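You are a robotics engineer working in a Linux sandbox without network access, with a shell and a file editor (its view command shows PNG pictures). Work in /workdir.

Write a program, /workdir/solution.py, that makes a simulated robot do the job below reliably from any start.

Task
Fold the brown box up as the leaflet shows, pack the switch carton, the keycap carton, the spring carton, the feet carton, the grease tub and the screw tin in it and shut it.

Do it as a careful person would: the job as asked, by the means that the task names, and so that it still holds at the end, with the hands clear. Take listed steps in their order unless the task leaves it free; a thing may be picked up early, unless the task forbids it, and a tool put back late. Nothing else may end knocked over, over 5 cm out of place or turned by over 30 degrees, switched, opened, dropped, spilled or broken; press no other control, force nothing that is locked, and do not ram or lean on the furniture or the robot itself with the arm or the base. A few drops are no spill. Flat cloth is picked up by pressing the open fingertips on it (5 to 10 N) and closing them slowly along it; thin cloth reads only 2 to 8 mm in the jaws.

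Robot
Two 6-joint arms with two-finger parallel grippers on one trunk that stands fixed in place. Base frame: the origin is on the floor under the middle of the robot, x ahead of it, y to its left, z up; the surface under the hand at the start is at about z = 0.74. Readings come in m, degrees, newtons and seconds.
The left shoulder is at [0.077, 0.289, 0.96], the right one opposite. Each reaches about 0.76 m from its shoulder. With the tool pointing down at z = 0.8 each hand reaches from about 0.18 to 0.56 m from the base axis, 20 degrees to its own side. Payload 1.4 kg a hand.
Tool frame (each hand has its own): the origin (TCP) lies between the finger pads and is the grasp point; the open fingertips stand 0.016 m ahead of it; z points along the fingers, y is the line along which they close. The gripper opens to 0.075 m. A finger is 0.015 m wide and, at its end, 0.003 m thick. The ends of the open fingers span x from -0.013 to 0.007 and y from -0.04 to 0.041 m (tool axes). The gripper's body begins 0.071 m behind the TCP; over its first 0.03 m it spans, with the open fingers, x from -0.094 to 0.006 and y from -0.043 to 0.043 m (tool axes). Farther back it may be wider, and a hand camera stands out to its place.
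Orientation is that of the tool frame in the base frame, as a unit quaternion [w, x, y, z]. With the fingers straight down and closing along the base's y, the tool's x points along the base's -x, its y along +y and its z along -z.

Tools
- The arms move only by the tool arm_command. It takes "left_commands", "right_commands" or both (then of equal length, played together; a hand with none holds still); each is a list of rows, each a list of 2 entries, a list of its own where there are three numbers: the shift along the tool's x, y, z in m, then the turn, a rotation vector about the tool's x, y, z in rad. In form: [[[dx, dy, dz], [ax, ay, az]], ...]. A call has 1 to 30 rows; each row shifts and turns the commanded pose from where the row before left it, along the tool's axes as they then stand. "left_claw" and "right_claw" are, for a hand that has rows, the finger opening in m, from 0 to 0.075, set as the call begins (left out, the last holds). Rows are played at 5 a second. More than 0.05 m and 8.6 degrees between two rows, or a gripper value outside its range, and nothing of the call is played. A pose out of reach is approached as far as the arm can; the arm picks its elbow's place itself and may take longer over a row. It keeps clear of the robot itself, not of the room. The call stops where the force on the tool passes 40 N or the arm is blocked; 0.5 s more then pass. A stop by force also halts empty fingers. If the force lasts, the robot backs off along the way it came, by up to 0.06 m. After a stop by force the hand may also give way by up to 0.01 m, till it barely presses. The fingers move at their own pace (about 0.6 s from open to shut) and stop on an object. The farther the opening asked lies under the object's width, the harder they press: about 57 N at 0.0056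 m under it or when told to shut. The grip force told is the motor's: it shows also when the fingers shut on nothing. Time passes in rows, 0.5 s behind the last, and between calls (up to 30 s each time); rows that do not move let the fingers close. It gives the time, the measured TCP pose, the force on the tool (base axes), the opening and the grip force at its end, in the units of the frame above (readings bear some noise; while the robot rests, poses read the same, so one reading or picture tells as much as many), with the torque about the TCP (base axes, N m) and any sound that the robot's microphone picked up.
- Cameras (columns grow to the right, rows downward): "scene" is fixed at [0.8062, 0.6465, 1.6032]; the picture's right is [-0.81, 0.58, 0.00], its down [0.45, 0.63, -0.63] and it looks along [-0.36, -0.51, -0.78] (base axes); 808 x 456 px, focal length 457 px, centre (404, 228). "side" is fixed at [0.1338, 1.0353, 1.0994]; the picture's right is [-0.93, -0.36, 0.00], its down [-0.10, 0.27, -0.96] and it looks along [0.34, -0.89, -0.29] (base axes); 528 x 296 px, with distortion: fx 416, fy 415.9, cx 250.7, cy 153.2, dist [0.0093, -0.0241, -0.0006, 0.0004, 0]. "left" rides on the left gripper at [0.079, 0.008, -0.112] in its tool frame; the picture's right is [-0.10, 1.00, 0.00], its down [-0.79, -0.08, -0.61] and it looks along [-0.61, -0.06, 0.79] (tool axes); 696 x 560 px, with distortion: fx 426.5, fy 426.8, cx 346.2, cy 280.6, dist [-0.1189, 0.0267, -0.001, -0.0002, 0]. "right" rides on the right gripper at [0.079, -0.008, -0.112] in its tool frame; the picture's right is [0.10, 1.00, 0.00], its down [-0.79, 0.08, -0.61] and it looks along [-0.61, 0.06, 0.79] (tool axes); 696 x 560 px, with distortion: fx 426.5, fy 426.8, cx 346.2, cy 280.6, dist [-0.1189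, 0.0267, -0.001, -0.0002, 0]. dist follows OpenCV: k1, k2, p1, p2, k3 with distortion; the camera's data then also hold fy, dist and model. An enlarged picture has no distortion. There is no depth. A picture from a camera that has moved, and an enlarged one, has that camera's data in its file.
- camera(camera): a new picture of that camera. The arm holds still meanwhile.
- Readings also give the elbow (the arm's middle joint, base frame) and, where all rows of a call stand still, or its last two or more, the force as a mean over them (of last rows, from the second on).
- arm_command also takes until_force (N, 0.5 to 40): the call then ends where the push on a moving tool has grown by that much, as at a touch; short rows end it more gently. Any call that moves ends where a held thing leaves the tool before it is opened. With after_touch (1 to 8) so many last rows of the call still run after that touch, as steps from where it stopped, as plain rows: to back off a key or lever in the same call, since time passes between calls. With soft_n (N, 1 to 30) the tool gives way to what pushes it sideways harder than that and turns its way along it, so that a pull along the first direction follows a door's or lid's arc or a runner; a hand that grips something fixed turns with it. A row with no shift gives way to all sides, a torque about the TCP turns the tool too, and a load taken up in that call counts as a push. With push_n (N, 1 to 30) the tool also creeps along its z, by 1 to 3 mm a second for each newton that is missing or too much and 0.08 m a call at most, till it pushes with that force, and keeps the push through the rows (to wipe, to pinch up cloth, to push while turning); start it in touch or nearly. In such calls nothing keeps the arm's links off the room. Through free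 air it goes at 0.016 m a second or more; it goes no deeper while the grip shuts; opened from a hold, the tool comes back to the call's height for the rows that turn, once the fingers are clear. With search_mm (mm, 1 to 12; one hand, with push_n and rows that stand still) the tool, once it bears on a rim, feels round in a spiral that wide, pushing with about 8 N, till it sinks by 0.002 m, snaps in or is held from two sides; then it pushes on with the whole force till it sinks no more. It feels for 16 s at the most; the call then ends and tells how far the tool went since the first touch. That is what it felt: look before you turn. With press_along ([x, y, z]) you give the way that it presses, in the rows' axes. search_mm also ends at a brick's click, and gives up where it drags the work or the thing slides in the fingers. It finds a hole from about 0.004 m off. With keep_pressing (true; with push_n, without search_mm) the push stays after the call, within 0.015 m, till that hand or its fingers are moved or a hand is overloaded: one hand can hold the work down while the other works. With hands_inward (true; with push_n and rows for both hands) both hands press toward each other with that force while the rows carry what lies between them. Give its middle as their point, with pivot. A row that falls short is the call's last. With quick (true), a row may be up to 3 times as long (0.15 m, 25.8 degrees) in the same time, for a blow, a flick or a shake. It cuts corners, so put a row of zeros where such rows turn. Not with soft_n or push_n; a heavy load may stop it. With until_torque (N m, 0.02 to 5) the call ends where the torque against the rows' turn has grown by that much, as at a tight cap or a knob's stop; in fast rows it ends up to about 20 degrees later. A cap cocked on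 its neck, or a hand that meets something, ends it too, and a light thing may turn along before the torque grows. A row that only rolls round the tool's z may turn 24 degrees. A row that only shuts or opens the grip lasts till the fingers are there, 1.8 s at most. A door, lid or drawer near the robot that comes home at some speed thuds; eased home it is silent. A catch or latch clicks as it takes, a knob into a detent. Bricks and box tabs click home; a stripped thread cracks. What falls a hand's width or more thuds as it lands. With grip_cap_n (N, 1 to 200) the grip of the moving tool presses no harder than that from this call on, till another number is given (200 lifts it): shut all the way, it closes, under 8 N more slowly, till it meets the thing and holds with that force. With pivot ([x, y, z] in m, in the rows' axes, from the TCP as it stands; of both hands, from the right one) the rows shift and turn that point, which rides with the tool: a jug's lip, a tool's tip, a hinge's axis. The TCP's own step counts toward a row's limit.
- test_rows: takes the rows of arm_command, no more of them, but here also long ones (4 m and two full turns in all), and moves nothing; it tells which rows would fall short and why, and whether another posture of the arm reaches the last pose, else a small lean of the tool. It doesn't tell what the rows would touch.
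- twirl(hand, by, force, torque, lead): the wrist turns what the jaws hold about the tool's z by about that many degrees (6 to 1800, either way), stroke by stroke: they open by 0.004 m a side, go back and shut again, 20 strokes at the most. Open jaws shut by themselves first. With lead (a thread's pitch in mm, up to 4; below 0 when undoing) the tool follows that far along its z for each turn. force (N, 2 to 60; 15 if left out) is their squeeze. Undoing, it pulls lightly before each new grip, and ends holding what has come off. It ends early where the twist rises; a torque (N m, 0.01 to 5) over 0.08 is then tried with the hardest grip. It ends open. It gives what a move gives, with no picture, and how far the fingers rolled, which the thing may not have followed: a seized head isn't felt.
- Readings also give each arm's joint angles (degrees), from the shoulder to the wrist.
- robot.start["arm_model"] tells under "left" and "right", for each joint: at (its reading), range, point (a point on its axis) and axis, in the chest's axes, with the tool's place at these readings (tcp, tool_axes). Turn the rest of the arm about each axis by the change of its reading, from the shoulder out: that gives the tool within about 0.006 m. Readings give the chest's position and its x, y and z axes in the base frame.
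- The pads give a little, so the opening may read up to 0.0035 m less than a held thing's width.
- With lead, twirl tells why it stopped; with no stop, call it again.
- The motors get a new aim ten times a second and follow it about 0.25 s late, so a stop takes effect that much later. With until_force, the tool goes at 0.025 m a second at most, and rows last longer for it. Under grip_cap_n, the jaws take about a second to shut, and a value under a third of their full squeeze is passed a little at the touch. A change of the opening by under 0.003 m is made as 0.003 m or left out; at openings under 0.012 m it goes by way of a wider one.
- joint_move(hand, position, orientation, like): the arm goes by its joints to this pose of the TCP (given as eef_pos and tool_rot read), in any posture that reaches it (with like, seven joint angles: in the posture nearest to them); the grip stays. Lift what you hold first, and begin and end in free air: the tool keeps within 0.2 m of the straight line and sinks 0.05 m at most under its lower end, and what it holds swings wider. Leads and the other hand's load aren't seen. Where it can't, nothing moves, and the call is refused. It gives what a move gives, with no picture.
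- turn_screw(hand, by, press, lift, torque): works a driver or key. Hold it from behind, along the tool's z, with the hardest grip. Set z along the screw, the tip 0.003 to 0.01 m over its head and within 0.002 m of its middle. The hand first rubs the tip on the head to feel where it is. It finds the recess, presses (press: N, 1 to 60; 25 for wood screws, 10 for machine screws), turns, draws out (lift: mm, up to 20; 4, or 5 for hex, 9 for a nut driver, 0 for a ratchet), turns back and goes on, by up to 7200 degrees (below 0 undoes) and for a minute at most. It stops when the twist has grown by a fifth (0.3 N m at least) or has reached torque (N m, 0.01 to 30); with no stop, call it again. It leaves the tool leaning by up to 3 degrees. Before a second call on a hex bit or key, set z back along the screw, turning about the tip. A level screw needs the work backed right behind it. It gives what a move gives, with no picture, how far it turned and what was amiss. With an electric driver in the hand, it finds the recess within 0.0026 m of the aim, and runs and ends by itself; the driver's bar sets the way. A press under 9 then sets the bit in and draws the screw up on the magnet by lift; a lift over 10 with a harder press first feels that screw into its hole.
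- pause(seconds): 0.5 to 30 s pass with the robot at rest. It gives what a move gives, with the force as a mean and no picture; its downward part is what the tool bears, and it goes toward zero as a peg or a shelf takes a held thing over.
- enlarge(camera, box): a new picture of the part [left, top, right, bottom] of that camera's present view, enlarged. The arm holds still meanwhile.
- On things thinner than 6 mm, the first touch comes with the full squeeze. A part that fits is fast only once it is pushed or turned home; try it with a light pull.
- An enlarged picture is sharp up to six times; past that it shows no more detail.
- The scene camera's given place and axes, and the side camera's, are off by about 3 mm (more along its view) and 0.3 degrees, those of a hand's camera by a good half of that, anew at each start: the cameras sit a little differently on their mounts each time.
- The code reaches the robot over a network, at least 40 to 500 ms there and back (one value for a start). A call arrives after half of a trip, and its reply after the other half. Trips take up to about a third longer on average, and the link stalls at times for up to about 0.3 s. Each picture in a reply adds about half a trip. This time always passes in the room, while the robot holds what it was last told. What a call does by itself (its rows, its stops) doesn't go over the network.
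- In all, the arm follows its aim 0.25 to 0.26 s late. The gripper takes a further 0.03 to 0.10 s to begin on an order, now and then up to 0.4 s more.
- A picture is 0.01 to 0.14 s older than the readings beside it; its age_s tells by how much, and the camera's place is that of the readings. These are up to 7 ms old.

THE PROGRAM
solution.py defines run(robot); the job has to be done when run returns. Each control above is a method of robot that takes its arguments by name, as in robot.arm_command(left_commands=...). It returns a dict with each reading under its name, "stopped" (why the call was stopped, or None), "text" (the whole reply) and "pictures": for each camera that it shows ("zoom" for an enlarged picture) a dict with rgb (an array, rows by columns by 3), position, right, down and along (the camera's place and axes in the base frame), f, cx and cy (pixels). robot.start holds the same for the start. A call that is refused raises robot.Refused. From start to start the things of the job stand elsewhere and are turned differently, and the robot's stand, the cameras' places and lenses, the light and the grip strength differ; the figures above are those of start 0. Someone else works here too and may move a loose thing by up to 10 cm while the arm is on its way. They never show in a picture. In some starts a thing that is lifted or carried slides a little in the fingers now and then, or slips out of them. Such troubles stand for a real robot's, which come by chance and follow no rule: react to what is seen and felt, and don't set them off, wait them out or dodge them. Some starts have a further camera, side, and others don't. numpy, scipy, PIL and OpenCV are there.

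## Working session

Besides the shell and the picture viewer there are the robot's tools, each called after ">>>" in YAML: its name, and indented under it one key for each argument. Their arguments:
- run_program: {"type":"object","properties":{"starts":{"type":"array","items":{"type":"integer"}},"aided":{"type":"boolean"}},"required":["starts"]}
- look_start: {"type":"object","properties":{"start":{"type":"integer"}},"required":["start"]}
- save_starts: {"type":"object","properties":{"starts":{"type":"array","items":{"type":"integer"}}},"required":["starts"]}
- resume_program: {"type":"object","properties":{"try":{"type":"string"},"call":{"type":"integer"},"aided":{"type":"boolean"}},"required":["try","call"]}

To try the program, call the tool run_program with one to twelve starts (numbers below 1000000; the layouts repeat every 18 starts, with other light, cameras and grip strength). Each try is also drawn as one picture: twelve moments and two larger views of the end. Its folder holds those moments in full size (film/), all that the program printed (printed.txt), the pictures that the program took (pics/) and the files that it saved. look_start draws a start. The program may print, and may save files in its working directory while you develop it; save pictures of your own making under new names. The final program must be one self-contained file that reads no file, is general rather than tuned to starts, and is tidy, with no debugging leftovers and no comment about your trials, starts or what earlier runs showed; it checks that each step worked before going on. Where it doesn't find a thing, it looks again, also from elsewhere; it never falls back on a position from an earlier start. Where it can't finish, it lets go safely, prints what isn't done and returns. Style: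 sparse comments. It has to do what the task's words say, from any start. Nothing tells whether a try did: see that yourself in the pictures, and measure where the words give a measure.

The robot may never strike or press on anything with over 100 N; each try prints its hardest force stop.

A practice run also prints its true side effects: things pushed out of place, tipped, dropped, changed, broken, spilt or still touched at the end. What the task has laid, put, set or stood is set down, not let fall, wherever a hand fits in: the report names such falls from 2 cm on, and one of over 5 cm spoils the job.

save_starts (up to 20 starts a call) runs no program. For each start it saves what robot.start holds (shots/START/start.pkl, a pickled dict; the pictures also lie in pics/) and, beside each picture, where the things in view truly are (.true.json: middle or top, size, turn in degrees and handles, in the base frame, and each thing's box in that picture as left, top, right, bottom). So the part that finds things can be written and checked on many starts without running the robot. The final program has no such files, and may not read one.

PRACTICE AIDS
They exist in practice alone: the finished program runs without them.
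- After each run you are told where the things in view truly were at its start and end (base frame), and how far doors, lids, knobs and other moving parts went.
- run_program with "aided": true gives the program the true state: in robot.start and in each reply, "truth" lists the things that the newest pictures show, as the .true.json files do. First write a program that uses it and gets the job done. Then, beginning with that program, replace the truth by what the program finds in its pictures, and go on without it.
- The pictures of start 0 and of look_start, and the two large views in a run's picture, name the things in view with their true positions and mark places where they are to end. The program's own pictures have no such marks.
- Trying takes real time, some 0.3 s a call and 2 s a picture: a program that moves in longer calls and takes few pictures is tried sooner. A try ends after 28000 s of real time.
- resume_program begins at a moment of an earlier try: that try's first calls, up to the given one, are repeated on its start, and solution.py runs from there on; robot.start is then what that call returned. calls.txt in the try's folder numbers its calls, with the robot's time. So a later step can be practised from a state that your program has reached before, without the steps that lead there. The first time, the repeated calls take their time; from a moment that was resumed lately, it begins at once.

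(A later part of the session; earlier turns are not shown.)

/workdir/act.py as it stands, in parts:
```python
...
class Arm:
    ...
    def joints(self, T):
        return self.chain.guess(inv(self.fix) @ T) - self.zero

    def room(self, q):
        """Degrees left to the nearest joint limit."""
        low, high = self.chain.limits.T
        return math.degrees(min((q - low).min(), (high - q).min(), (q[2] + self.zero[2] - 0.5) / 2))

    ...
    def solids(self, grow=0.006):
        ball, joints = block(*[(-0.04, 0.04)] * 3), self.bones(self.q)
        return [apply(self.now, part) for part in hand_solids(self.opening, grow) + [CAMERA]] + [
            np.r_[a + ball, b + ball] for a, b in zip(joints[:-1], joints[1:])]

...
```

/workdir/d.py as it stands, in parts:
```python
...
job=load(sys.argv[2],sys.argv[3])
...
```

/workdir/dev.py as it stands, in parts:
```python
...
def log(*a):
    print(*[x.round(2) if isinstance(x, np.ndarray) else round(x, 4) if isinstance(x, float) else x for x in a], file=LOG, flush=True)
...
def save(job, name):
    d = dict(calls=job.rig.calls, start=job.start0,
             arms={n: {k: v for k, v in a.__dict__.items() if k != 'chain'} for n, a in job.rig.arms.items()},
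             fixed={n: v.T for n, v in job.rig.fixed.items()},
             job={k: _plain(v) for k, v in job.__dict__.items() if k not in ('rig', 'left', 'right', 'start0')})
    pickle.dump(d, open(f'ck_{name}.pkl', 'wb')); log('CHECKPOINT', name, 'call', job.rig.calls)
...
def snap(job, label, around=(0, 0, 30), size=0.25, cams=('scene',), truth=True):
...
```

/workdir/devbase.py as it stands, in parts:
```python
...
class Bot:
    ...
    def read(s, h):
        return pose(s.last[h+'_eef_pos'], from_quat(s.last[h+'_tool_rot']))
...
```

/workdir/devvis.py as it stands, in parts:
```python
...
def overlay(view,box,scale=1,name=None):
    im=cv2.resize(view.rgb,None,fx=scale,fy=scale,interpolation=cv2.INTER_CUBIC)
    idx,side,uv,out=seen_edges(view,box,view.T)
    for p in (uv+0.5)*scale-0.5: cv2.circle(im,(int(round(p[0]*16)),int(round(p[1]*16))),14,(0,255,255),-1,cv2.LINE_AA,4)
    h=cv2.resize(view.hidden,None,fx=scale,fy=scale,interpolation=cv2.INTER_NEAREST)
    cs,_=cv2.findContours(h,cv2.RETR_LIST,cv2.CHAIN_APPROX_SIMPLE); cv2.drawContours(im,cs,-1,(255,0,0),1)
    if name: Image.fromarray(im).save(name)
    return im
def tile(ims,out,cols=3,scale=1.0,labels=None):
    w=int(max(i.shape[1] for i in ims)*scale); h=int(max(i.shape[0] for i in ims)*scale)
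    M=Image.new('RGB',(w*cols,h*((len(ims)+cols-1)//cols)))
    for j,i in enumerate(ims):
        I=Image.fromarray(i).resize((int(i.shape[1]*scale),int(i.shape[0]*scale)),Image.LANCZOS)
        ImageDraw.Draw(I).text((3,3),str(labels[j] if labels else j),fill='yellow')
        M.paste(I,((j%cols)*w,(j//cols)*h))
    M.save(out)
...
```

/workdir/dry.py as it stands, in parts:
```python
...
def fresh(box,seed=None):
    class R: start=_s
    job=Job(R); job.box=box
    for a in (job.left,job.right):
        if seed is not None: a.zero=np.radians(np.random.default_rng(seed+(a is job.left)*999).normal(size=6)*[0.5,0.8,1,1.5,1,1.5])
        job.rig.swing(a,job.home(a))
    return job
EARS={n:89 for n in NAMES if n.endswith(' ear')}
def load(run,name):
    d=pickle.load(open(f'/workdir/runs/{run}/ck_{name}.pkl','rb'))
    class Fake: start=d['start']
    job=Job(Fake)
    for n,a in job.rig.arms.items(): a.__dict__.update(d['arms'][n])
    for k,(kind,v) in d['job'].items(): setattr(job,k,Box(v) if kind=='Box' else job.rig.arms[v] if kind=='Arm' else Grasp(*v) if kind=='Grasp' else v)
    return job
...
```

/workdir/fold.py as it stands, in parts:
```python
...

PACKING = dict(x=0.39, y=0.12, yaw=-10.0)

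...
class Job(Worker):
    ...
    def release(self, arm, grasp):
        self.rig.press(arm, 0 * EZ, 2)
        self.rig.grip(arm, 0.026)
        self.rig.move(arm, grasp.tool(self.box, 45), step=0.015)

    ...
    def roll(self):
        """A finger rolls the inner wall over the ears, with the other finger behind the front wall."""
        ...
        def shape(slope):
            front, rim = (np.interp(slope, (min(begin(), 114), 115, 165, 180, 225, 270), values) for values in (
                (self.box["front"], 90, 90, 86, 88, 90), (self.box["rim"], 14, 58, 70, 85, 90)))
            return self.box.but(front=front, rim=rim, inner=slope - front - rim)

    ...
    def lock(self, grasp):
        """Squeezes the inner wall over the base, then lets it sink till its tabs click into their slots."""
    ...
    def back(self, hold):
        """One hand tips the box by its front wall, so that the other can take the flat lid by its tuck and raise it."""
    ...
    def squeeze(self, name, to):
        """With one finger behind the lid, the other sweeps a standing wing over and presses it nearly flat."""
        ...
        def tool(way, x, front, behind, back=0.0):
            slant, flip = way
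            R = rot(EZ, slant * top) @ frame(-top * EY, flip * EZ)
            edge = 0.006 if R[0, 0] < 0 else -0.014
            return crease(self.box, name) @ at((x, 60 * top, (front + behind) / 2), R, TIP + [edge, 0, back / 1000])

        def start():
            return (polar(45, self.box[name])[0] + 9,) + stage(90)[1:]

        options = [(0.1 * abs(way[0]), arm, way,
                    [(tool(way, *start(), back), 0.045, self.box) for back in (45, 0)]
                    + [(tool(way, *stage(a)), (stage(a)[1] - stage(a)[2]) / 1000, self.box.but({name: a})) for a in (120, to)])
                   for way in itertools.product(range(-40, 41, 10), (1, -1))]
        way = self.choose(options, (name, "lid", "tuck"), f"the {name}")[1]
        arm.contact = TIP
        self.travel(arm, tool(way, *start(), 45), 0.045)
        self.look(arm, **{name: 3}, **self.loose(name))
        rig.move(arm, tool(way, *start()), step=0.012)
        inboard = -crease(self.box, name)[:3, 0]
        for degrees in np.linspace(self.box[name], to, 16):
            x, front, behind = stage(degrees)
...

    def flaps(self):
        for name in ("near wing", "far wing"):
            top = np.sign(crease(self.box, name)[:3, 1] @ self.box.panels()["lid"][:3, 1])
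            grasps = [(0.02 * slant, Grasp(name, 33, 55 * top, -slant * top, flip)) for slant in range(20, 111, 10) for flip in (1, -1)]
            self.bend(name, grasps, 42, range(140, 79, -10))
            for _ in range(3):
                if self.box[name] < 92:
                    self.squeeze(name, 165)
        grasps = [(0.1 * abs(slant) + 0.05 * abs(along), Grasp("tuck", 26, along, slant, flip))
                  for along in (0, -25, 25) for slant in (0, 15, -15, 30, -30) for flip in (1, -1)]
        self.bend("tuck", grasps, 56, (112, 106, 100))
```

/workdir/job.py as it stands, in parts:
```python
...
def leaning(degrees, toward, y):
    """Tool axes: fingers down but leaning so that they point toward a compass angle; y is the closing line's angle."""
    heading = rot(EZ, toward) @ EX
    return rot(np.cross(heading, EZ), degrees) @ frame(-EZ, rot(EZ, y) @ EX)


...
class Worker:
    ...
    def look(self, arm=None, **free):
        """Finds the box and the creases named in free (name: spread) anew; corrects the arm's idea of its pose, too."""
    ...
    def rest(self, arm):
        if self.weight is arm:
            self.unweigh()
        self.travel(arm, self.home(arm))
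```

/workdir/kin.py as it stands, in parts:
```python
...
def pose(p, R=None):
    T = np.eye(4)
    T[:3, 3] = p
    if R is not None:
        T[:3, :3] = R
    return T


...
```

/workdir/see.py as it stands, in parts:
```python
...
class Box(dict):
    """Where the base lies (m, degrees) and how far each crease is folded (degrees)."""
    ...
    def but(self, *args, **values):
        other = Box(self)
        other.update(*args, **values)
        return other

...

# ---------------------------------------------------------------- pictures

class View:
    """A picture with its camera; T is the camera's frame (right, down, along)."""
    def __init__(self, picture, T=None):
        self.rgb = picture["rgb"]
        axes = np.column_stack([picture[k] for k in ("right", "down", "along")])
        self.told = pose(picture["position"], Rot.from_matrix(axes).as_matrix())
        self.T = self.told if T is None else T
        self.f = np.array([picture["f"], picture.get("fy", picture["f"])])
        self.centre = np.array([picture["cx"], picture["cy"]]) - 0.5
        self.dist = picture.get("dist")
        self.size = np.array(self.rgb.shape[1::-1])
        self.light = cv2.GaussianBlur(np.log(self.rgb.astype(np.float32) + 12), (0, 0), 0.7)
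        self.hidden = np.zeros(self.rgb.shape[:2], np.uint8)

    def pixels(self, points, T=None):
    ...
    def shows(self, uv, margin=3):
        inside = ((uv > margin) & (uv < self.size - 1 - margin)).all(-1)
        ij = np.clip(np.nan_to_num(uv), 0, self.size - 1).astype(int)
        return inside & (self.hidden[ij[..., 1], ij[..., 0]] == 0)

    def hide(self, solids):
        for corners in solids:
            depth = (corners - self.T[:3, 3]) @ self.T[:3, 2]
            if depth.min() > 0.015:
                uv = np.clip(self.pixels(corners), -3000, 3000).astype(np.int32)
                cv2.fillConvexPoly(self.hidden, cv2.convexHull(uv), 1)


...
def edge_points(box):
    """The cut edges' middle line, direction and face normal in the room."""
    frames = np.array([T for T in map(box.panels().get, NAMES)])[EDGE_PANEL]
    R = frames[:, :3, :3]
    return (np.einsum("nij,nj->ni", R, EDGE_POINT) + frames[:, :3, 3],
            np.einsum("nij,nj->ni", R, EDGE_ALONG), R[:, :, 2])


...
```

```bash
cd /workdir && cat devvis.py dev.py dry.py d.py e14.py mk.sh last.sh t18.py; ls runs | tail -5
```

```text
from PIL import Image, ImageDraw
def overlay(view,box,scale=1,name=None):
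    im=cv2.resize(view.rgb,None,fx=scale,fy=scale,interpolation=cv2.INTER_CUBIC)
    idx,side,uv,out=seen_edges(view,box,view.T)
    for p in (uv+0.5)*scale-0.5: cv2.circle(im,(int(round(p[0]*16)),int(round(p[1]*16))),14,(0,255,255),-1,cv2.LINE_AA,4)
    h=cv2.resize(view.hidden,None,fx=scale,fy=scale,interpolation=cv2.INTER_NEAREST)
    cs,_=cv2.findContours(h,cv2.RETR_LIST,cv2.CHAIN_APPROX_SIMPLE); cv2.drawContours(im,cs,-1,(255,0,0),1)
    if name: Image.fromarray(im).save(name)
    return im
def tile(ims,out,cols=3,scale=1.0,labels=None):
    w=int(max(i.shape[1] for i in ims)*scale); h=int(max(i.shape[0] for i in ims)*scale)
    M=Image.new('RGB',(w*cols,h*((len(ims)+cols-1)//cols)))
    for j,i in enumerate(ims):
        I=Image.fromarray(i).resize((int(i.shape[1]*scale),int(i.shape[0]*scale)),Image.LANCZOS)
        ImageDraw.Draw(I).text((3,3),str(labels[j] if labels else j),fill='yellow')
        M.paste(I,((j%cols)*w,(j//cols)*h))
    M.save(out)
def true_box(things):
    th={t['name']:t for t in things}
    b=th['brown box']; box=Box(x=b['centre'][0],y=b['centre'][1],yaw=b['yaw'])
    M={'left side':'near','right side':'far','left front ear':'near front ear','left back ear':'near back ear','right front ear':'far front ear','right back ear':'far back ear','front wall':'front','wall top':'rim','inner wall':'inner','back wall':'back','lid':'lid','left lid wing':'near wing','right lid wing':'far wing'}
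    got={}
    for n,t in th.items():
        if 'now' in t:
            k=M.get(n[10:],'tuck'); box[k]=t['now']; got[k]=t
    def res(v):
        P=box.but(x=v[0],y=v[1],yaw=v[2]).panels()
        r=[np.array(b['centre'][:2])-v[:2],[(b['yaw']-v[2])*0.001]]
        for k,t in got.items():
            if k in('near','far','front','back'): 
                r.append(apply(P[k],PANELS[k][1])[:2]-t['pivot'][:2]); r.append((np.array(t['axis'])[:2]-(P[k][:3,:3]@PANELS[k][2])[:2])*0.1)
            elif k in ('rim','inner') and 'front' in got and 'rim' in got: r.append(apply(P[k],PANELS[k][1])[:2]-t['pivot'][:2])
        return np.concatenate(r)
    v=least_squares(res,[box['x'],box['y'],box['yaw']],x_scale=[.001,.001,1]).x
    box.update(x=v[0],y=v[1],yaw=v[2]); box.known=list(got)
    return box


import pickle, os
LOG = open('log.txt', 'w')
def log(*a):
    print(*[x.round(2) if isinstance(x, np.ndarray) else round(x, 4) if isinstance(x, float) else x for x in a], file=LOG, flush=True)
_call = Rig.call
def _counted(self, control, **k):
    self.calls = getattr(self, 'calls', 0) + 1
    r = _call(self, control, **k)
    if 'truth' in r: self.truth = r['truth']
    if r.get('text'):
        for l in r['text'].split('\n'):
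            if not l.startswith(('left_', 'right_', 'chest', 'clock', 'left joints', 'right joints', 'taken')) and 'times; it has' not in l: log('   TEXT', self.calls, l)
    return r
Rig.call = _counted
def _plain(o):
    if isinstance(o, Box): return ('Box', dict(o))
    if isinstance(o, View): return ('View', {k: v for k, v in o.__dict__.items() if k not in ('light',)})
    if isinstance(o, Arm): return ('Arm', o.name)
    if isinstance(o, Grasp): return ('Grasp', (o.name, o.r, o.along, o.slant, o.flip, o.inset))
    return ('raw', o)
def save(job, name):
    d = dict(calls=job.rig.calls, start=job.start0,
             arms={n: {k: v for k, v in a.__dict__.items() if k != 'chain'} for n, a in job.rig.arms.items()},
             fixed={n: v.T for n, v in job.rig.fixed.items()},
             job={k: _plain(v) for k, v in job.__dict__.items() if k not in ('rig', 'left', 'right', 'start0')})
    pickle.dump(d, open(f'ck_{name}.pkl', 'wb')); log('CHECKPOINT', name, 'call', job.rig.calls)
def begin(robot):
    if not RESUME:
        job = Job(robot); job.start0 = {k: v for k, v in robot.start.items()}; job.rig.calls = 0
        return job
    d = pickle.load(open(f'/workdir/runs/{RESUME[0]}/ck_{RESUME[1]}.pkl', 'rb'))
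    class Fake:
        start = d['start']
    job = Job(Fake); job.rig.robot = robot; job.start0 = d['start']; job.rig.calls = d['calls']
    for n, a in job.rig.arms.items(): a.__dict__.update(d['arms'][n])
    for n, T in d['fixed'].items(): job.rig.fixed[n].T = T
    for k, (kind, v) in d['job'].items(): setattr(job, k, Box(v) if kind == 'Box' else job.rig.arms[v] if kind == 'Arm' else Grasp(*v) if kind == 'Grasp' else v)
    return job
SHOTS = []
def snap(job, label, around=(0, 0, 30), size=0.25, cams=('scene',), truth=True):
    for c in cams:
        v = job.rig.picture(c, apply(job.box.frame, np.array(around) / 1000), size) if c not in OTHER else job.rig.picture(c)
        SHOTS.append((label, v.rgb))
    msg = ''
    if truth and getattr(job.rig, 'truth', None):
        try:
            tb = true_box(job.rig.truth); b = [t for t in job.rig.truth if t['name'] == 'brown box'][0]
            msg = f"x {tb['x']:.4f} y {tb['y']:.4f} yaw {tb['yaw']:.1f} z {b['centre'][2]} tilt {b.get('tilt')} " + ' '.join(f'{k}={tb[k]:.0f}' for k in tb.known if abs(tb[k]) > 0.5)
            job.tb = tb
        except Exception as e: msg = repr(e)
    log(f'[{len(SHOTS) - 1}]', label, '|', short(msg))
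def short(m):
    for a in ('near', 'far'):
        for b in ('front', 'back'): m = m.replace(f'{a} {b} ear', a[0] + b[0] + 'e')
    return m
def state(job, arm):
    Bi = inv(job.box.frame)
    log('    ', arm.name, 'tip', (1000 * apply(Bi @ arm.now, arm.contact)).round(1), 'lag', (1000 * Bi[:3, :3] @ (apply(arm.now, arm.contact) - apply(arm.goal, arm.contact))).round(1), 'push', (Bi[:3, :3] @ arm.push).round(1), 'F', (Bi[:3, :3] @ arm.force).round(1), 'open', round(1000 * arm.opening, 1), 'grip', (job.rig.reply or {}).get(arm.name + '_grasp_force'))
def finish(cols=3, width=540):
    if SHOTS:
        ims = [cv2.resize(s[1], None, fx=width / s[1].shape[1], fy=width / s[1].shape[1], interpolation=cv2.INTER_AREA) if s[1].shape[1] / s[1].shape[0] > 1.5 else cv2.resize(s[1][:440], (int(width * 0.564 * 696 / 440), int(width * 0.564)), interpolation=cv2.INTER_AREA) for s in SHOTS]
        for k in range(0, len(ims), 12):
            tile(ims[k:k + 12], f'sheet{k // 12}.png', cols, 1.0, [f'{i} {s[0]}' for i, s in enumerate(SHOTS)][k:k + 12])
        for i, s in enumerate(SHOTS): Image.fromarray(s[1]).save(f'shot{i}.jpg', quality=90)
def run(robot):
    import traceback
    job = begin(robot)
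    try:
        experiment(job)
    except Exception:
        log(traceback.format_exc()[-900:]); print('FAILED')
    finally:
        finish()
def check(job, views, report, free, arm):
    msg = ''
    if getattr(job.rig, 'truth', None):
        try:
            tb = true_box(job.rig.truth); b = job.box
            msg = f"err {1000*(b['x']-tb['x']):.1f} {1000*(b['y']-tb['y']):.1f} {b['yaw']-tb['yaw']:.1f} " + ' '.join(f"{k}={b[k]:.0f}/{tb[k]:.0f}" if k in tb.known else f"{k}={b[k]:.0f}/?" for k in NAMES[1:] if k in free or (k in tb.known and abs(b[k] - tb[k]) > 4))
        except Exception as e: msg = repr(e)
    else: msg = ' '.join(f"{k}={job.box[k]:.3g}" for k in free)
    fx = (1000 * (apply(arm.fix, arm.now[:3, 3]) - arm.now[:3, 3])).round(1) if arm else ''
    log('look', job.rig.calls, ' '.join(f'{share(r):.2f}/{int(r[1].sum())}' for r in report), fx, short(msg))
    if KEEPVIEWS:
        pickle.dump(dict(views=[dict(rgb=cv2.imencode('.jpg', v.rgb, [1, 95])[1], T=v.T, f=v.f, centre=v.centre, dist=v.dist, hidden=cv2.imencode('.png', v.hidden)[1]) for v in views], box=dict(job.box), free=free, truth=getattr(job.rig, 'truth', None)), open(f'look{job.rig.calls}.pkl', 'wb'))
KEEPVIEWS = True
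def tilt(job, arm, name):
    T = inv(crease(job.box, name)) @ arm.now; w = arm.opening / 2
    tips = sorted([1000 * apply(T, TIP + [0, s * w, 0]) for s in (1, -1)], key=lambda p: p[0])
    log('      in', tips[0][[0, 2]].round(1), 'out', tips[1][[0, 2]].round(1), 'open', round(2000 * w, 1), 'grip', job.rig.reply[arm.name + '_grasp_force'], 'F', arm.force)
import pickle,time,sys
exec(''.join(open(f'/workdir/{n}.py').read() for n in ('kin','see','act','job','fold','devvis')))
QUIET=False
def log(*a):
    if not QUIET: print(*[str(x).replace('np.float64','').replace('np.int64','')[:70] for x in a])
def snap(*a,**k): pass
state=tilt=check=save=snap
def _send(self,aims,claws,**o):
    for a,c in claws.items(): a.claw=c; a.opening=max(c,0.002)
    for a in aims: a.q=a.want.copy(); a.told=aims[a][-1]
Rig.send=_send
def _swing(self,arm,T): arm.q=arm.plan([T])[0]; arm.restart(); arm.adrift=False
Rig.swing=_swing
Rig.call=lambda self,*a,**k: None
Job.look=lambda self,*a,**k: None
Job.grips=lambda self,arm: True
_s=pickle.load(open('/workdir/shots/4/start.pkl','rb'))
def fresh(box,seed=None):
    class R: start=_s
    job=Job(R); job.box=box
    for a in (job.left,job.right):
        if seed is not None: a.zero=np.radians(np.random.default_rng(seed+(a is job.left)*999).normal(size=6)*[0.5,0.8,1,1.5,1,1.5])
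        job.rig.swing(a,job.home(a))
    return job
EARS={n:89 for n in NAMES if n.endswith(' ear')}
def load(run,name):
    d=pickle.load(open(f'/workdir/runs/{run}/ck_{name}.pkl','rb'))
    class Fake: start=d['start']
    job=Job(Fake)
    for n,a in job.rig.arms.items(): a.__dict__.update(d['arms'][n])
    for k,(kind,v) in d['job'].items(): setattr(job,k,Box(v) if kind=='Box' else job.rig.arms[v] if kind=='Arm' else Grasp(*v) if kind=='Grasp' else v)
    return job
WHY=['body/table','fingers/table','bones/table','far','platform','stock','card/body','card/bones','card/fingers','oh/hand','oh/bones','ob/hand','ob/bones']
_choose=Worker.choose
def _verbose(self,options,touched,what,avoid=None):
    try: return _choose(self,options,touched,what,avoid)
    except Trouble:
        if QUIET: raise
        rows=[]
        for cost,arm,way,keys in options:
            rooms=[arm.room(arm.joints(T)) for T,_,_ in keys]
            rows.append((-min(rooms),len(rows),arm,way,keys,rooms))
        for _,_,arm,way,keys,rooms in sorted(rows)[:8]:
            g=[]
            for T,o,b in keys:
                v=self.gap(arm,arm.joints(T),o,b,touched,avoid); g.append(f'{1000*v:.0f}'+(':'+WHY[self.why] if v<0.006 else ''))
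            print('   ',arm.name,str(way)[:50].replace('np.float64',''),np.round(rooms).astype(int),' '.join(g))
        raise
Worker.choose=_verbose
Rig.clicks=2
def _lock(self,grasp,_l=Job.lock):
    _l(self,grasp); return True
Job.lock=_lock
from dry import *
exec(open(sys.argv[1]).read())
job=load(sys.argv[2],sys.argv[3])
try: experiment(job)
except Trouble as e: print('TROUBLE',e)
def experiment(job):
    hold=job.roll(); job.hold=hold
    log('locked', job.lock(hold))
    job.release(job.left, job.side_); job.rest(job.left)
    job.look(); snap(job,'locked',size=0.35)
    save(job,'locked')
    job.back(hold); save(job,'back')
    job.flaps(); save(job,'flaps')
#!/bin/bash
# usage: mk.sh exp.py [run checkpoint]
cd /workdir
if [ -n "$2" ]; then R="('$2','$3')"; grep -h "CHECKPOINT $3 " runs/$2/log.txt; else R=None; fi
(cat kin.py see.py act.py job.py fold.py devvis.py dev.py; echo "RESUME=$R"; cat $1) > solution.py
python3 -m py_compile solution.py
#!/bin/bash
d=$(ls -d /workdir/runs/* | tail -1); echo $d; cp $d/sheet0.png /workdir/sheet0.png 2>/dev/null; cp $d/sheet1.png /workdir/sheet1.png 2>/dev/null; cp $d/sheet2.png /workdir/sheet2.png 2>/dev/null; tail -${1:-70} $d/log.txt | cut -c1-${2:-220}
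from dry import *
import dry
for place in (dict(x=.39,y=.12,yaw=0),dict(x=.39,y=.11,yaw=8),dict(x=.41,y=.11,yaw=8),dict(x=.39,y=.11,yaw=-8)):
    print(place)
    job=fresh(Box(EARS,near=90,far=90,front=90,rim=82,inner=98,back=52,lid=10,**place))
    try: job.flaps()
    except Trouble as e: print(e)
034_start4
035_start4
036_start4
037_start4
038_start4
```

```bash
cd /workdir && python3 t18.py 2>&1 | tail -50
```

```text
choose the near wing panel left ((33, (-55.0), (60.0 33.5 of 41
choose the near wing left (-30, -1) 3.6 of 6
choose the far wing panel left ((33, (55.0), (-100. 31.6 of 5
    left (40, -1) [41 40 47 49] 2:card/body -0:card/body -0:card/body -1:card/body
    left (30, -1) [32 32 40 42] 9 2:card/body 1:card/body -1:card/body
    left (20, -1) [22 23 33 35] 36 2:card/body 1:card/body -1:card/body
    left (10, -1) [ 7 12 24 27] 37 16 2:card/body 5:card/body
    left (0, -1) [-15 -10  10  13] 36 28 3:card/body 5:card/body
    left (-10, -1) [-23 -18 -20  -6] 20 13 11 4:card/body
    left (-20, -1) [-29 -26 -27 -28] 7 4:card/body 2:card/body 3:card/body
    left (-30, -1) [-36 -33 -34 -34] 4:card/body 2:card/body 2:card/body 3:card/body
no hand gets at the far wing
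{'x': 0.39, 'y': 0.11, 'yaw': 8}
choose the near wing panel left ((33, (-55.0), (60.0 35.1 of 29
choose the near wing left (-30, -1) 3.6 of 7
choose the far wing panel left ((33, (55.0), (-100. 30.0 of 7
    left (40, -1) [46 45 44 40] 2:card/body -0:card/body -0:card/body -1:card/body
    left (30, -1) [38 38 45 47] 9 2:card/body 1:card/body -1:card/body
    left (20, -1) [29 31 38 41] 36 2:card/body 1:card/body -1:card/body
    left (10, -1) [19 22 31 34] 46 16 2:card/body 5:card/body
    left (0, -1) [-5  9 21 23] 41 34 3:card/body 5:card/body
    left (-10, -1) [-21 -17   3   7] 35 22 11 4:card/body
    left (-20, -1) [-28 -24 -24 -11] 24 13 22 12
    left (-30, -1) [-35 -32 -33 -33] 11 3:card/bones 6:card/bones 7
no hand gets at the far wing
{'x': 0.41, 'y': 0.11, 'yaw': 8}
choose the near wing panel left ((33, (-55.0), (60.0 34.8 of 28
choose the near wing left (-30, -1) 3.6 of 7
choose the far wing panel left ((33, (55.0), (-100. 30.0 of 7
    left (40, -1) [44 42 48 44] 2:card/body -0:card/body -0:card/body -1:card/body
    left (30, -1) [36 35 43 45] 9 2:card/body 1:card/body -1:card/body
    left (20, -1) [26 27 36 38] 36 2:card/body 1:card/body -1:card/body
    left (10, -1) [14 17 28 31] 43 16 2:card/body 5:card/body
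    left (0, -1) [-13   0  17  21] 32 18 3:card/body 5:card/body
    left (-10, -1) [-20 -16  -3   3] 30 23 11 4:card/body
    left (-20, -1) [-28 -24 -25 -25] 13 11 7 11
    left (-30, -1) [-34 -31 -32 -32] 1:card/body 1:card/body 6 -0:card/body
no hand gets at the far wing
{'x': 0.39, 'y': 0.11, 'yaw': -8}
choose the near wing panel left ((33, (-55.0), (60.0 33.5 of 43
choose the near wing left (-30, -1) 3.6 of 6
    left ((33, (55.0), (-110.0), 1), 0, [17 19 19 18 17 14  4] 14 -1:card/body -1:card/body 6:card/body 4:card/body -0:card/body -1:card/fingers
    left ((33, (55.0), (-110.0), 1), 0, [17 19 19 18 16  9 -1] 14 -1:card/body -1:card/body 6:card/body 2:card/body -1:card/fingers -1:card/fingers
    left ((33, (55.0), (-110.0), 1), 0, [17 19 18 17 16  4 -7] 14 -1:card/body 0:card/body 6:card/body 1:card/body -1:card/fingers -1:card/body
    left ((33, (55.0), (-100.0), 1), 0, [-7  3  5  7  7  5 -6] 14 7 4:far 16 14 9 -1:card/fingers
    left ((33, (55.0), (-100.0), 1), 0, [-7  3  4  7  7  6  4] 14 7 4:far 14 16 12 0:card/body
    left ((33, (55.0), (-100.0), 1), 0, [-7  3  4  6  8  6  5] 14 7 4:far 11 16 13 8
    left ((33, (55.0), (-100.0), 1), 0, [-7  3  4  6  8  7  6] 14 7 4:far 8 16 15 12
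    left ((33, (55.0), (-90.0), 1), 0,  [-15 -11 -11 -12   2  10 -10] 9 8 4:card/fingers 17 25 18 1:card/body
no hand gets at the far wing panel
```

```bash
cd /workdir && sed -i 's/at((x, 60 \* top, (front + behind) \/ 2), R/at((x, 67 * top, (front + behind) \/ 2), R/; s/itertools.product(range(-40, 41, 10), (1, -1))\]/itertools.product(range(-40, 41, 5), (1, -1))]/; s/PACKING = dict(x=0.39, y=0.12, yaw=-10.0)/PACKING = dict(x=0.39, y=0.115, yaw=4.0)/' fold.py && python3 t18.py 2>&1 | grep -v "^    " ; python3 d.py e14.py 036_start4 held
```

```text
{'x': 0.39, 'y': 0.12, 'yaw': 0}
choose the near wing panel left ((33, (-55.0), (60.0 33.5 of 41
choose the near wing left (-10, -1) -3.6 of 12
choose the far wing panel left ((33, (55.0), (-100. 31.6 of 5
choose the far wing left (15, -1) 2.3 of 7
choose the tuck panel left ((26, 0, -30, 1), 0, [{'x': 0.39, 'y': 0 0.6 of 8
{'x': 0.39, 'y': 0.11, 'yaw': 8}
choose the near wing panel left ((33, (-55.0), (60.0 35.1 of 29
choose the near wing left (0, -1) -4.4 of 13
choose the far wing panel left ((33, (55.0), (-100. 30.0 of 7
choose the far wing left (10, -1) -1.0 of 8
choose the tuck panel left ((26, -25, -30, 1), 0, [{'x': 0.39, 'y': 7.8 of 2
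{'x': 0.41, 'y': 0.11, 'yaw': 8}
choose the near wing panel left ((33, (-55.0), (60.0 34.8 of 28
choose the near wing left (0, -1) -4.4 of 13
choose the far wing panel left ((33, (55.0), (-100. 30.0 of 7
choose the far wing left (10, -1) -0.0 of 7
choose the tuck panel left ((26, -25, -30, 1), 0, [{'x': 0.41, 'y': 6.8 of 2
{'x': 0.39, 'y': 0.11, 'yaw': -8}
choose the near wing panel left ((33, (-55.0), (60.0 33.5 of 43
choose the near wing left (-35, -1) -4.0 of 10
no hand gets at the far wing panel
choose the inner wall right (-15, 0, 1) 3.3 of 11
locked True
choose the tuck panel left ((24, -25, -45, 1), 10, [{'x': np.float6 0.8 of 41
choose the near wing panel left ((33, (-55.0), (60.0 33.5 of 36
choose the near wing left (-10, -1) -3.6 of 11
choose the far wing panel left ((33, (55.0), (-100. 31.9 of 5
choose the far wing left (15, -1) 2.0 of 7
    left ((26, 25, -30, 1), 0, [{'x': (0.39125939 [33 44 46 46 44 30 15] 56 24 21 21 21 21 1:ob/bones
    left ((26, 0, -30, 1), 0, [{'x': (0.391259392 [36 45 45 45 45 31 14] 56 24 21 21 21 21 -3:ob/bones
    left ((26, -25, -30, 1), 0, [{'x': (0.3912593 [37 42 43 43 42 31 14] 56 24 21 21 21 17 -15:oh/bones
    left ((26, 0, -30, 1), 0, [{'x': (0.391259392 [36 45 45 45 44 26 10] 56 24 21 21 21 20 -27:ob/bones
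    left ((26, 25, -30, 1), 0, [{'x': (0.39125939 [33 44 46 45 43 26  9] 56 24 21 21 21 21 -23:ob/bones
    left ((26, -25, -30, 1), 0, [{'x': (0.3912593 [37 42 43 43 42 27  9] 56 24 21 21 21 3:ob/hand -31:ob/bones
    left ((26, -25, -30, 1), 0, [{'x': (0.3912593 [37 42 43 43 42 22  5] 56 24 21 21 21 -3:ob/hand -58:ob/bones
    left ((26, 0, -30, 1), 0, [{'x': (0.391259392 [36 45 45 45 43 22 -3] 56 24 21 21 21 15 -54:oh/bones
TROUBLE no hand gets at the tuck panel
```

```bash
cd /workdir && python3 - <<'E'
s=open('fold.py').read()
s=s.replace("    def flaps(self):\n","    def wings(self):\n")
s=s.replace("""                    self.squeeze(name, 165)
""","""                    self.squeeze(name, 165)

    def tuck(self):
""")
open('fold.py','w').write(s)
E
cat > e14.py <<'E'
def experiment(job):
    hold=job.roll(); job.hold=hold
    log('locked', job.lock(hold))
    job.release(job.left, job.side_); job.rest(job.left)
    job.look(); snap(job,'locked',size=0.35)
    save(job,'locked')
    job.back(hold); save(job,'back')
    job.wings(); save(job,'wings')
E
python3 d.py e14.py 036_start4 held && ./mk.sh e14.py 036_start4 held
```

```text
choose the inner wall right (-15, 0, 1) 3.3 of 11
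locked True
choose the tuck panel left ((24, -25, -45, 1), 10, [{'x': np.float6 0.8 of 41
choose the near wing panel left ((33, (-55.0), (60.0 33.5 of 36
choose the near wing left (-10, -1) -3.6 of 11
choose the far wing panel left ((33, (55.0), (-100. 31.9 of 5
choose the far wing left (15, -1) 2.0 of 7
CHECKPOINT held call 594
```

>>> resume_program:
  try: "036_start4"
  call: 594
  aided: true

```text
start 4: the program ran to its end; ended at 1109 s after 80 calls; force stops 0; side effects: parcel front is still touched; parcel inner is still touched; picture: runs/039_start4/film.png
truly, at the start (base frame, m): brown box middle [0.457, 0.197, 0.741], turned -11.0 degrees; switch carton middle [0.389, -0.084, 0.762], turned -93.0 degrees; brown box inside top [0.457, 0.199, 0.743], turned -11.0 degrees; keycap carton middle [0.479, -0.169, 0.763], turned -93.0 degrees; spring carton middle [0.579, -0.095, 0.761], turned -93.0 degrees; feet carton middle [0.384, -0.164, 0.761], turned -93.0 degrees; grease tub middle [0.484, -0.089, 0.762], turned -93.0 degrees; screw tin middle [0.574, -0.175, 0.761], turned -93.0 degrees; brown box left front ear middle [0.311, 0.115, 0.741], turned to -0.0 degrees (shut 90.0, open 0.0); brown box left side middle [0.331, 0.221, 0.741], turned to 0.0 degrees (shut 90.0, open 0.0); brown box front wall middle [0.437, 0.091, 0.741], turned to -0.0 degrees (shut 90.0, open 0.0); brown box wall top middle [0.431, 0.061, 0.741], turned to -0.0 degrees (shut 90.0, open 0.0); brown box inner wall middle [0.426, 0.032, 0.741], turned to -0.0 degrees (shut 90.0, open 0.0); brown box left back ear middle [0.351, 0.326, 0.741], turned to 0.0 degrees (shut 90.0, open 0.0); brown box back wall middle [0.477, 0.303, 0.741], turned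 to -0.0 degrees (shut 90.0, open 0.0); brown box right front ear middle [0.563, 0.068, 0.741], turned to -0.0 degrees (shut 90.0, open 0.0)
truly, at the end (base frame, m): brown box middle [0.389, 0.125, 0.762], turned 3.0 degrees; switch carton middle [0.437, -0.103, 0.762], turned -95.0 degrees; brown box inside top [0.389, 0.126, 0.764], turned 3.0 degrees; keycap carton middle [0.479, -0.169, 0.763], turned -93.0 degrees; spring carton middle [0.579, -0.095, 0.761], turned -93.0 degrees; feet carton middle [0.384, -0.164, 0.761], turned -93.0 degrees; grease tub middle [0.484, -0.089, 0.762], turned -93.0 degrees; screw tin middle [0.574, -0.175, 0.761], turned -93.0 degrees; brown box wall top middle [0.394, 0.036, 0.794], turned to 81.7 degrees (shut 90.0, open 0.0); brown box inner wall middle [0.393, 0.045, 0.77], turned to 98.8 degrees (shut 90.0, open 0.0); brown box front wall middle [0.394, 0.039, 0.767], turned to 89.6 degrees (shut 90.0, open 0.0); brown box right front ear middle [0.466, 0.047, 0.768], turned to 89.6 degrees (shut 90.0, open 0.0); brown box lid flap middle [0.373, 0.426, 0.832], turned to 0.0 degrees (shut 90.0, open 0.0); brown box left side middle [0.289, 0.113, 0.788], turned to 91.4 degrees (shut 90.0, open 0.0); brown box right side middle [0.491, 0.124, 0.788], turned to 88.8 degrees (shut 90.0, open 0.0); brown box right lid wing middle [0.495, 0.34, 0.812], turned to 0.1 degrees (shut 90.0, open 0.0)
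truly, parts that move: brown box left front ear turns from 90 (shut) to 0 (open) degrees: -0 at the start, -0 to 94.6 on the way, 89.6 at the end; brown box left side turns from 90 (shut) to 0 (open) degrees: 0 at the start, 0 to 91.7 on the way, 91.4 at the end; brown box front wall turns from 90 (shut) to 0 (open) degrees: -0 at the start, -0 to 90.7 on the way, 89.6 at the end; brown box wall top turns from 90 (shut) to 0 (open) degrees: -0 at the start, -0 to 97.9 on the way, 81.7 at the end; brown box inner wall turns from 90 (shut) to 0 (open) degrees: -0 at the start, -0 to 110.4 on the way, 98.8 at the end; brown box left back ear turns from 90 (shut) to 0 (open) degrees: 0 at the start, 0 to 90.3 on the way, 90.2 at the end; brown box back wall turns from 90 (shut) to 0 (open) degrees: -0 at the start, -0 to 0.1 on the way, 0 at the end; brown box right front ear turns from 90 (shut) to 0 (open) degrees: -0 at the start, -0 to 96.2 on the way, 89.6 at the end
FAILED
```

```bash
cd /workdir && ./last.sh 70 200
```

```text
/workdir/runs/039_start4
choose the inner wall right (-15, 0, 1) 3.3 of 11
look 597 0.73/209 0.64/133 [ 1.7 -0.7  2. ] err 3.1 -9.1 -1.1 front=47/47 rim=1/1 inner=1/1
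     right tip [-13.5 -51.7  67.5] lag [ 1.5 -3.1  2. ] push [-0.   0.7 -2.9] F [-0.2 -3.5  4.3] open 49.8 grip 0.1
[0] 165 | x 0.3871 y 0.1233 yaw 2.1 z 0.741 tilt 0 rim=54 inner=12 near=92 front=91 nbe=90 nfe=95 ffe=95
     right tip [-13.2 -50.   52.6] lag [ 1.8 -1.6  3.6] push [-0.   0.3 -6.3] F [-0.6 -2.2  7.4] open 47.0 grip 0.4
[1] 195 | x 0.3871 y 0.1235 yaw 2.2 z 0.741 tilt 0 rim=72 inner=22 front=90 near=92 nbe=90 nfe=90 ffe=96
     right tip [-14.4 -46.1  30.5] lag [0.6 3.9 0.3] push [-0.  -0.2 -3. ] F [-1.9 -1.3  3.8] open 38.3 grip 0.3
[2] 225 | x 0.3871 y 0.1235 yaw 2.2 z 0.741 tilt 0 rim=97 inner=32 front=90 near=92 nbe=90 nfe=90 ffe=92
     right tip [-14.2 -52.4  23.4] lag [0.8 2.2 2.9] push [ 0.  -1.1 -3. ] F [-1.5 -1.2  3.3] open 31.2 grip 0.9
[3] 240 | x 0.3871 y 0.1235 yaw 2.2 z 0.741 tilt 0 inner=46 rim=98 front=90 near=92 nbe=90 nfe=90 ffe=90
     right tip [-12.3 -73.5  26.8] lag [2.7 4.5 9.8] push [0. 0. 3.] F [ 1.8 -0.1  0. ] open 14.6 grip 54.2
[4] squeezed | x 0.3876 y 0.1247 yaw 2.4 z 0.742 tilt 0 rim=79 inner=89 front=90 near=91 nbe=90 nfe=90 ffe=90
     right tip [-12.9 -74.6  31.7] lag [ 2.1  3.4 14.7] push [0. 0. 6.] F [-0.5 -2.9 -2.1] open 12.0 grip 52.3
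[5] squeezed | x 0.3877 y 0.1252 yaw 2.3 z 0.742 tilt 0 rim=73 inner=98 front=90 near=92 nbe=90 nfe=90 ffe=91
     right tip [-13.4 -76.3  27.4] lag [ 1.6  1.7 10.4] push [  0.   0. -18.] F [ 0.6 -2.3 17.6] open 9.6 grip 59.2
[6] down | x 0.3877 y 0.1252 yaw 2.3 z 0.741 tilt 0 rim=70 inner=110 front=90 near=91 nbe=90 nfe=90 ffe=90
   TEXT 658 heard: click, click
     right tip [-12.7 -77.5  25.6] lag [2.3 0.5 8.6] push [  0.   0. -18.] F [-0.6 -0.9 18.3] open 8.7 grip 59.7
[7] down | x 0.3877 y 0.1250 yaw 2.3 z 0.741 tilt 0 rim=82 inner=99 front=90 near=91 nbe=90 nfe=90 ffe=90
locked True
look 666 0.69/134  err 3.7 -9.2 -0.8 nfe=85/90 far=84/89
[8] locked | x 0.3878 y 0.1249 yaw 2.3 z 0.742 tilt 0 rim=82 inner=99 front=90 nfe=90 ffe=90 near=91 far=89 nbe=90
CHECKPOINT locked call 667
look 669 0.77/138  err 3.1 -6.3 -0.9 back=-0/? lid=-1/? tuck=-1/? nfe=85/90 far=84/89
choose the tuck panel left ((24, 0, -30, 1), 24, [{'x': np.float64( 1.5 of 38
look 672 0.25/138 0.20/96 [ 0.4 -0.1  0.3] err 108.0 34.3 4.5 tuck=-2/0 nfe=85/90 far=84/89
     left tip [ -0.1 299.2  50.7] lag [-0.1 -2.5 -4.1] push [0. 0. 0.] F [ 1.7  1.4 -0.9] open 0.0 grip 45.4
Traceback (most recent call last):
  File "solution.py", line 1632, in run
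    experiment(job)
    ~~~~~~~~~~^^^^^
  File "solution.py", line 1661, in experiment
    job.back(hold); save(job,'back')
    ~~~~~~~~^^^^^^
  File "solution.py", line 1442, in back
    _, grasp, (half, up) = self.pinch(grasps, plans, (10, 17, 24, 31), [left])
                           ~~~~~~~~~~^^^^^^^^^^^^^^^^^^^^^^^^^^^^^^^^^^^^^^^^^
  File "solution.py", line 1250, in pinch
    raise Trouble(f"the {name} panel was missed")
<run_path>.Trouble: the tuck panel was missed
```

```bash
cd /workdir && cat lib.py | head -40; cat > v.py <<'E'
import sys
from lib import *
def loadlook(run,n):
    d=pickle.load(open(f'/workdir/runs/{run}/look{n}.pkl','rb')); views=[]
    for v in d['views']:
        V=View.__new__(View); V.rgb=cv2.imdecode(v['rgb'],1); V.T=v['T']; V.f=v['f']; V.centre=v['centre']; V.dist=v['dist']; V.hidden=cv2.imdecode(v['hidden'],0)
        V.size=np.array(V.rgb.shape[1::-1]); V.light=cv2.GaussianBlur(np.log(V.rgb.astype(np.float32)+12),(0,0),0.7); views.append(V)
    return views,Box(d['box']),d
if __name__=='__main__':
    ims=[]
    for n in sys.argv[2:]:
        views,box,d=loadlook(sys.argv[1],n); ims+=[overlay(v,box) for v in views]
    tile(ims,'tmp.png',2,0.9)
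E
python3 v.py 039_start4 669 672
```

```text
import pickle,glob,json,os
exec(''.join(open(f'/workdir/{n}.py').read() for n in ('kin','see','act','job','fold','devvis')))
def log(*a): print(*a)
```

View /workdir/tmp.png

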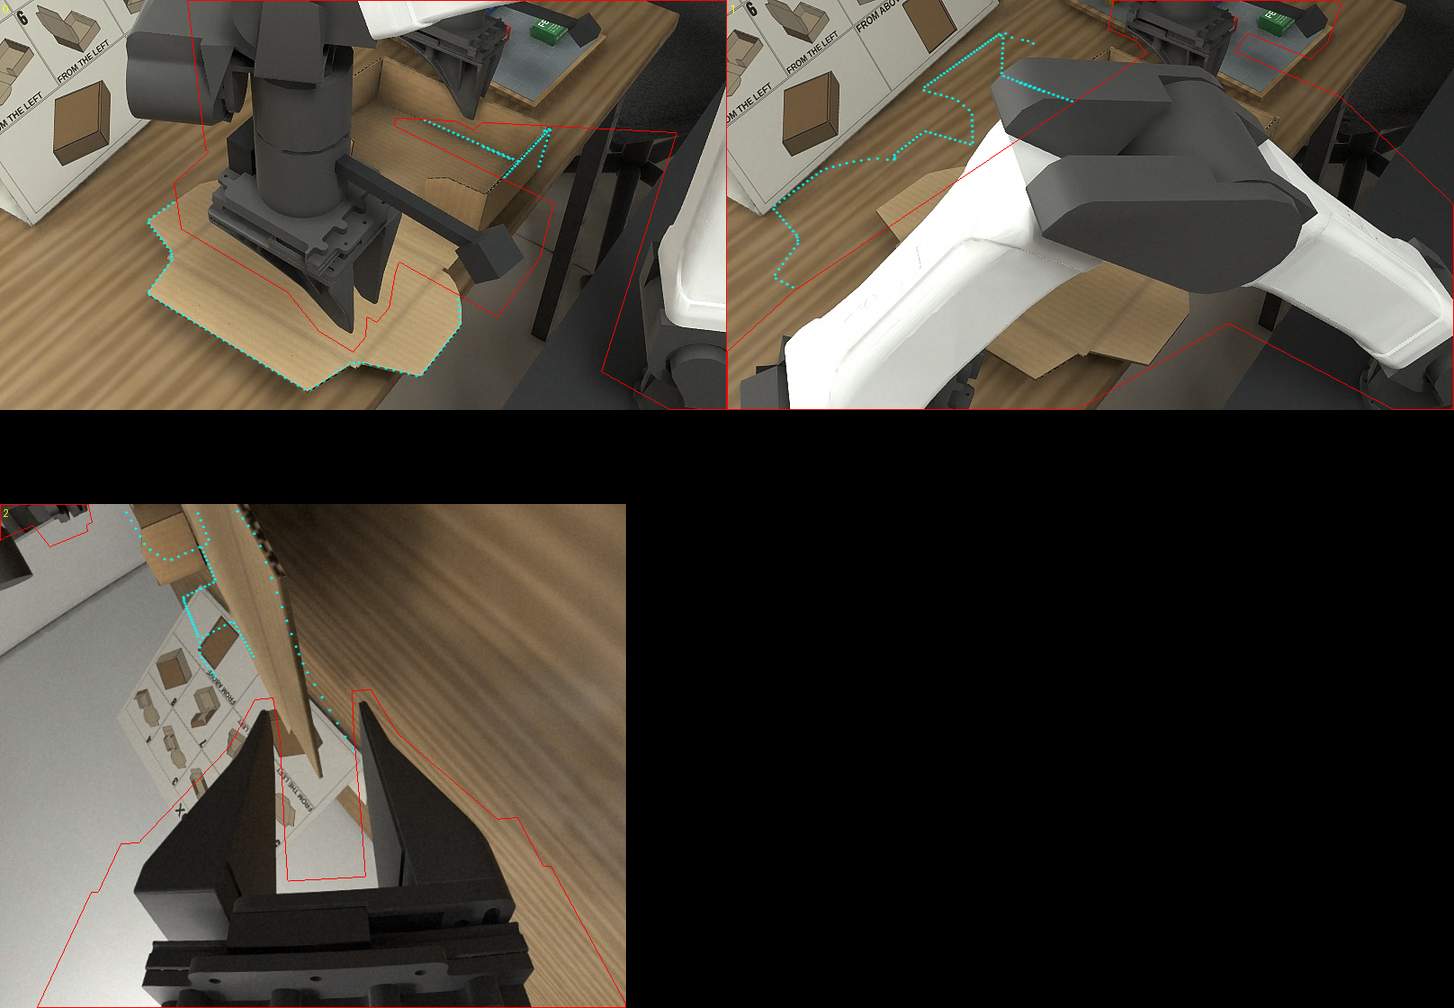

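```bash
cd /workdir && cat > t19.py <<'E'
from dry import *
cams=[pickle.load(open(f'/workdir/shots/{n}/start.pkl','rb'))['pictures'] for n in range(18)]
print(np.array([np.r_[c['scene']['position'],c['scene']['f'],'side' in c] for c in cams]).round(2))
job=fresh(Box(EARS,x=.39,y=.115,yaw=4,near=90,far=90,front=90,rim=82,inner=98))
boxes=[Box(x=.45,y=.19),job.box,job.box.but(back=52,lid=10)]
def seen(arm,T):
    arm.q=arm.joints(T); out=[]
    for c in cams:
        v=View(c['scene']); r=[]
        pts=np.concatenate([edge_points(b)[0] for b in boxes]); uv=v.pixels(pts); n=v.shows(uv).sum()
        v.hide(arm.solids()); out.append(v.shows(uv).sum()/n)
    return np.round(100*np.array(out)).astype(int), round(arm.room(arm.q))
for p,y in (([.27,.42,.96],90),([.2,.5,.96],135),([.06,.53,.96],180),([.24,.42,.96],120),([.25,.2,.98],60),([.22,.16,.99],50),([.15,.5,1.0],155)):
    print(p,*seen(job.left,pose(p,leaning(0,0,y))))
for p,y in (([.3,-.22,.95],90),([.27,-.35,.95],80)):
    print(p,*seen(job.right,pose(p,leaning(0,0,y))))
E
python3 t19.py
```

```text
[[  0.81   0.65   1.6  456.7    1.  ]
 [  0.06   1.53   1.79 626.4    1.  ]
 [ -0.24   0.98   1.59 626.4    1.  ]
 [  0.64   0.85   1.57 456.4    1.  ]
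 [  0.05   0.75   1.48 534.1    1.  ]
 [  0.17   0.73   1.57 431.6    1.  ]
 [  0.36   0.96   1.33 485.6    1.  ]
 [  0.56   0.83   1.42 457.     1.  ]
 [  0.15   0.85   1.42 432.7    1.  ]
 [  0.82  -0.67   1.6  626.4    1.  ]
 [  0.84  -0.42   1.48 533.2    1.  ]
 [  0.02   0.82   1.36 520.6    1.  ]
 [  0.29  -0.77   1.58 626.4    1.  ]
 [  0.41   0.85   1.44 435.2    1.  ]
 [  0.9    0.63   1.55 465.4    1.  ]
 [  0.18   1.1    1.71 615.7    1.  ]
 [ -0.22   1.02   1.56 626.4    1.  ]
 [  0.3    0.86   1.51 421.3    1.  ]]
[0.27, 0.42, 0.96] [ 97  65  56  96  45  26  73  96  39 100 100  46 100  70  99  53  62  60] 17
[0.2, 0.5, 0.96] [100  62  46 100   9  58  96 100  38 100 100  21 100  99 100  60  47  94] 17
[0.06, 0.53, 0.96] [100 100  25 100 100 100 100 100 100 100 100  92 100 100 100 100  38 100] 17
[0.24, 0.42, 0.96] [100  59  55  98  28  30  87  97  39 100 100  56 100  88 100  60  63  63] 17
[0.25, 0.2, 0.98] [100 100 100 100  95  85 100 100  99 100 100 100  97 100 100  97 100 100] 13
[0.22, 0.16, 0.99] [100 100 100 100 100 100 100 100 100 100 100 100  98 100 100 100 100 100] 10
[0.15, 0.5, 1.0] [100  83  40 100  19  94 100 100  73 100 100  25 100 100 100  96  41 100] 8
[0.3, -0.22, 0.95] [100 100 100 100 100 100 100 100 100 100 100 100  38 100 100 100 100 100] 19
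[0.27, -0.35, 0.95] [100 100 100 100 100 100 100 100 100 100 100 100  57 100 100 100 100 100] 19
```

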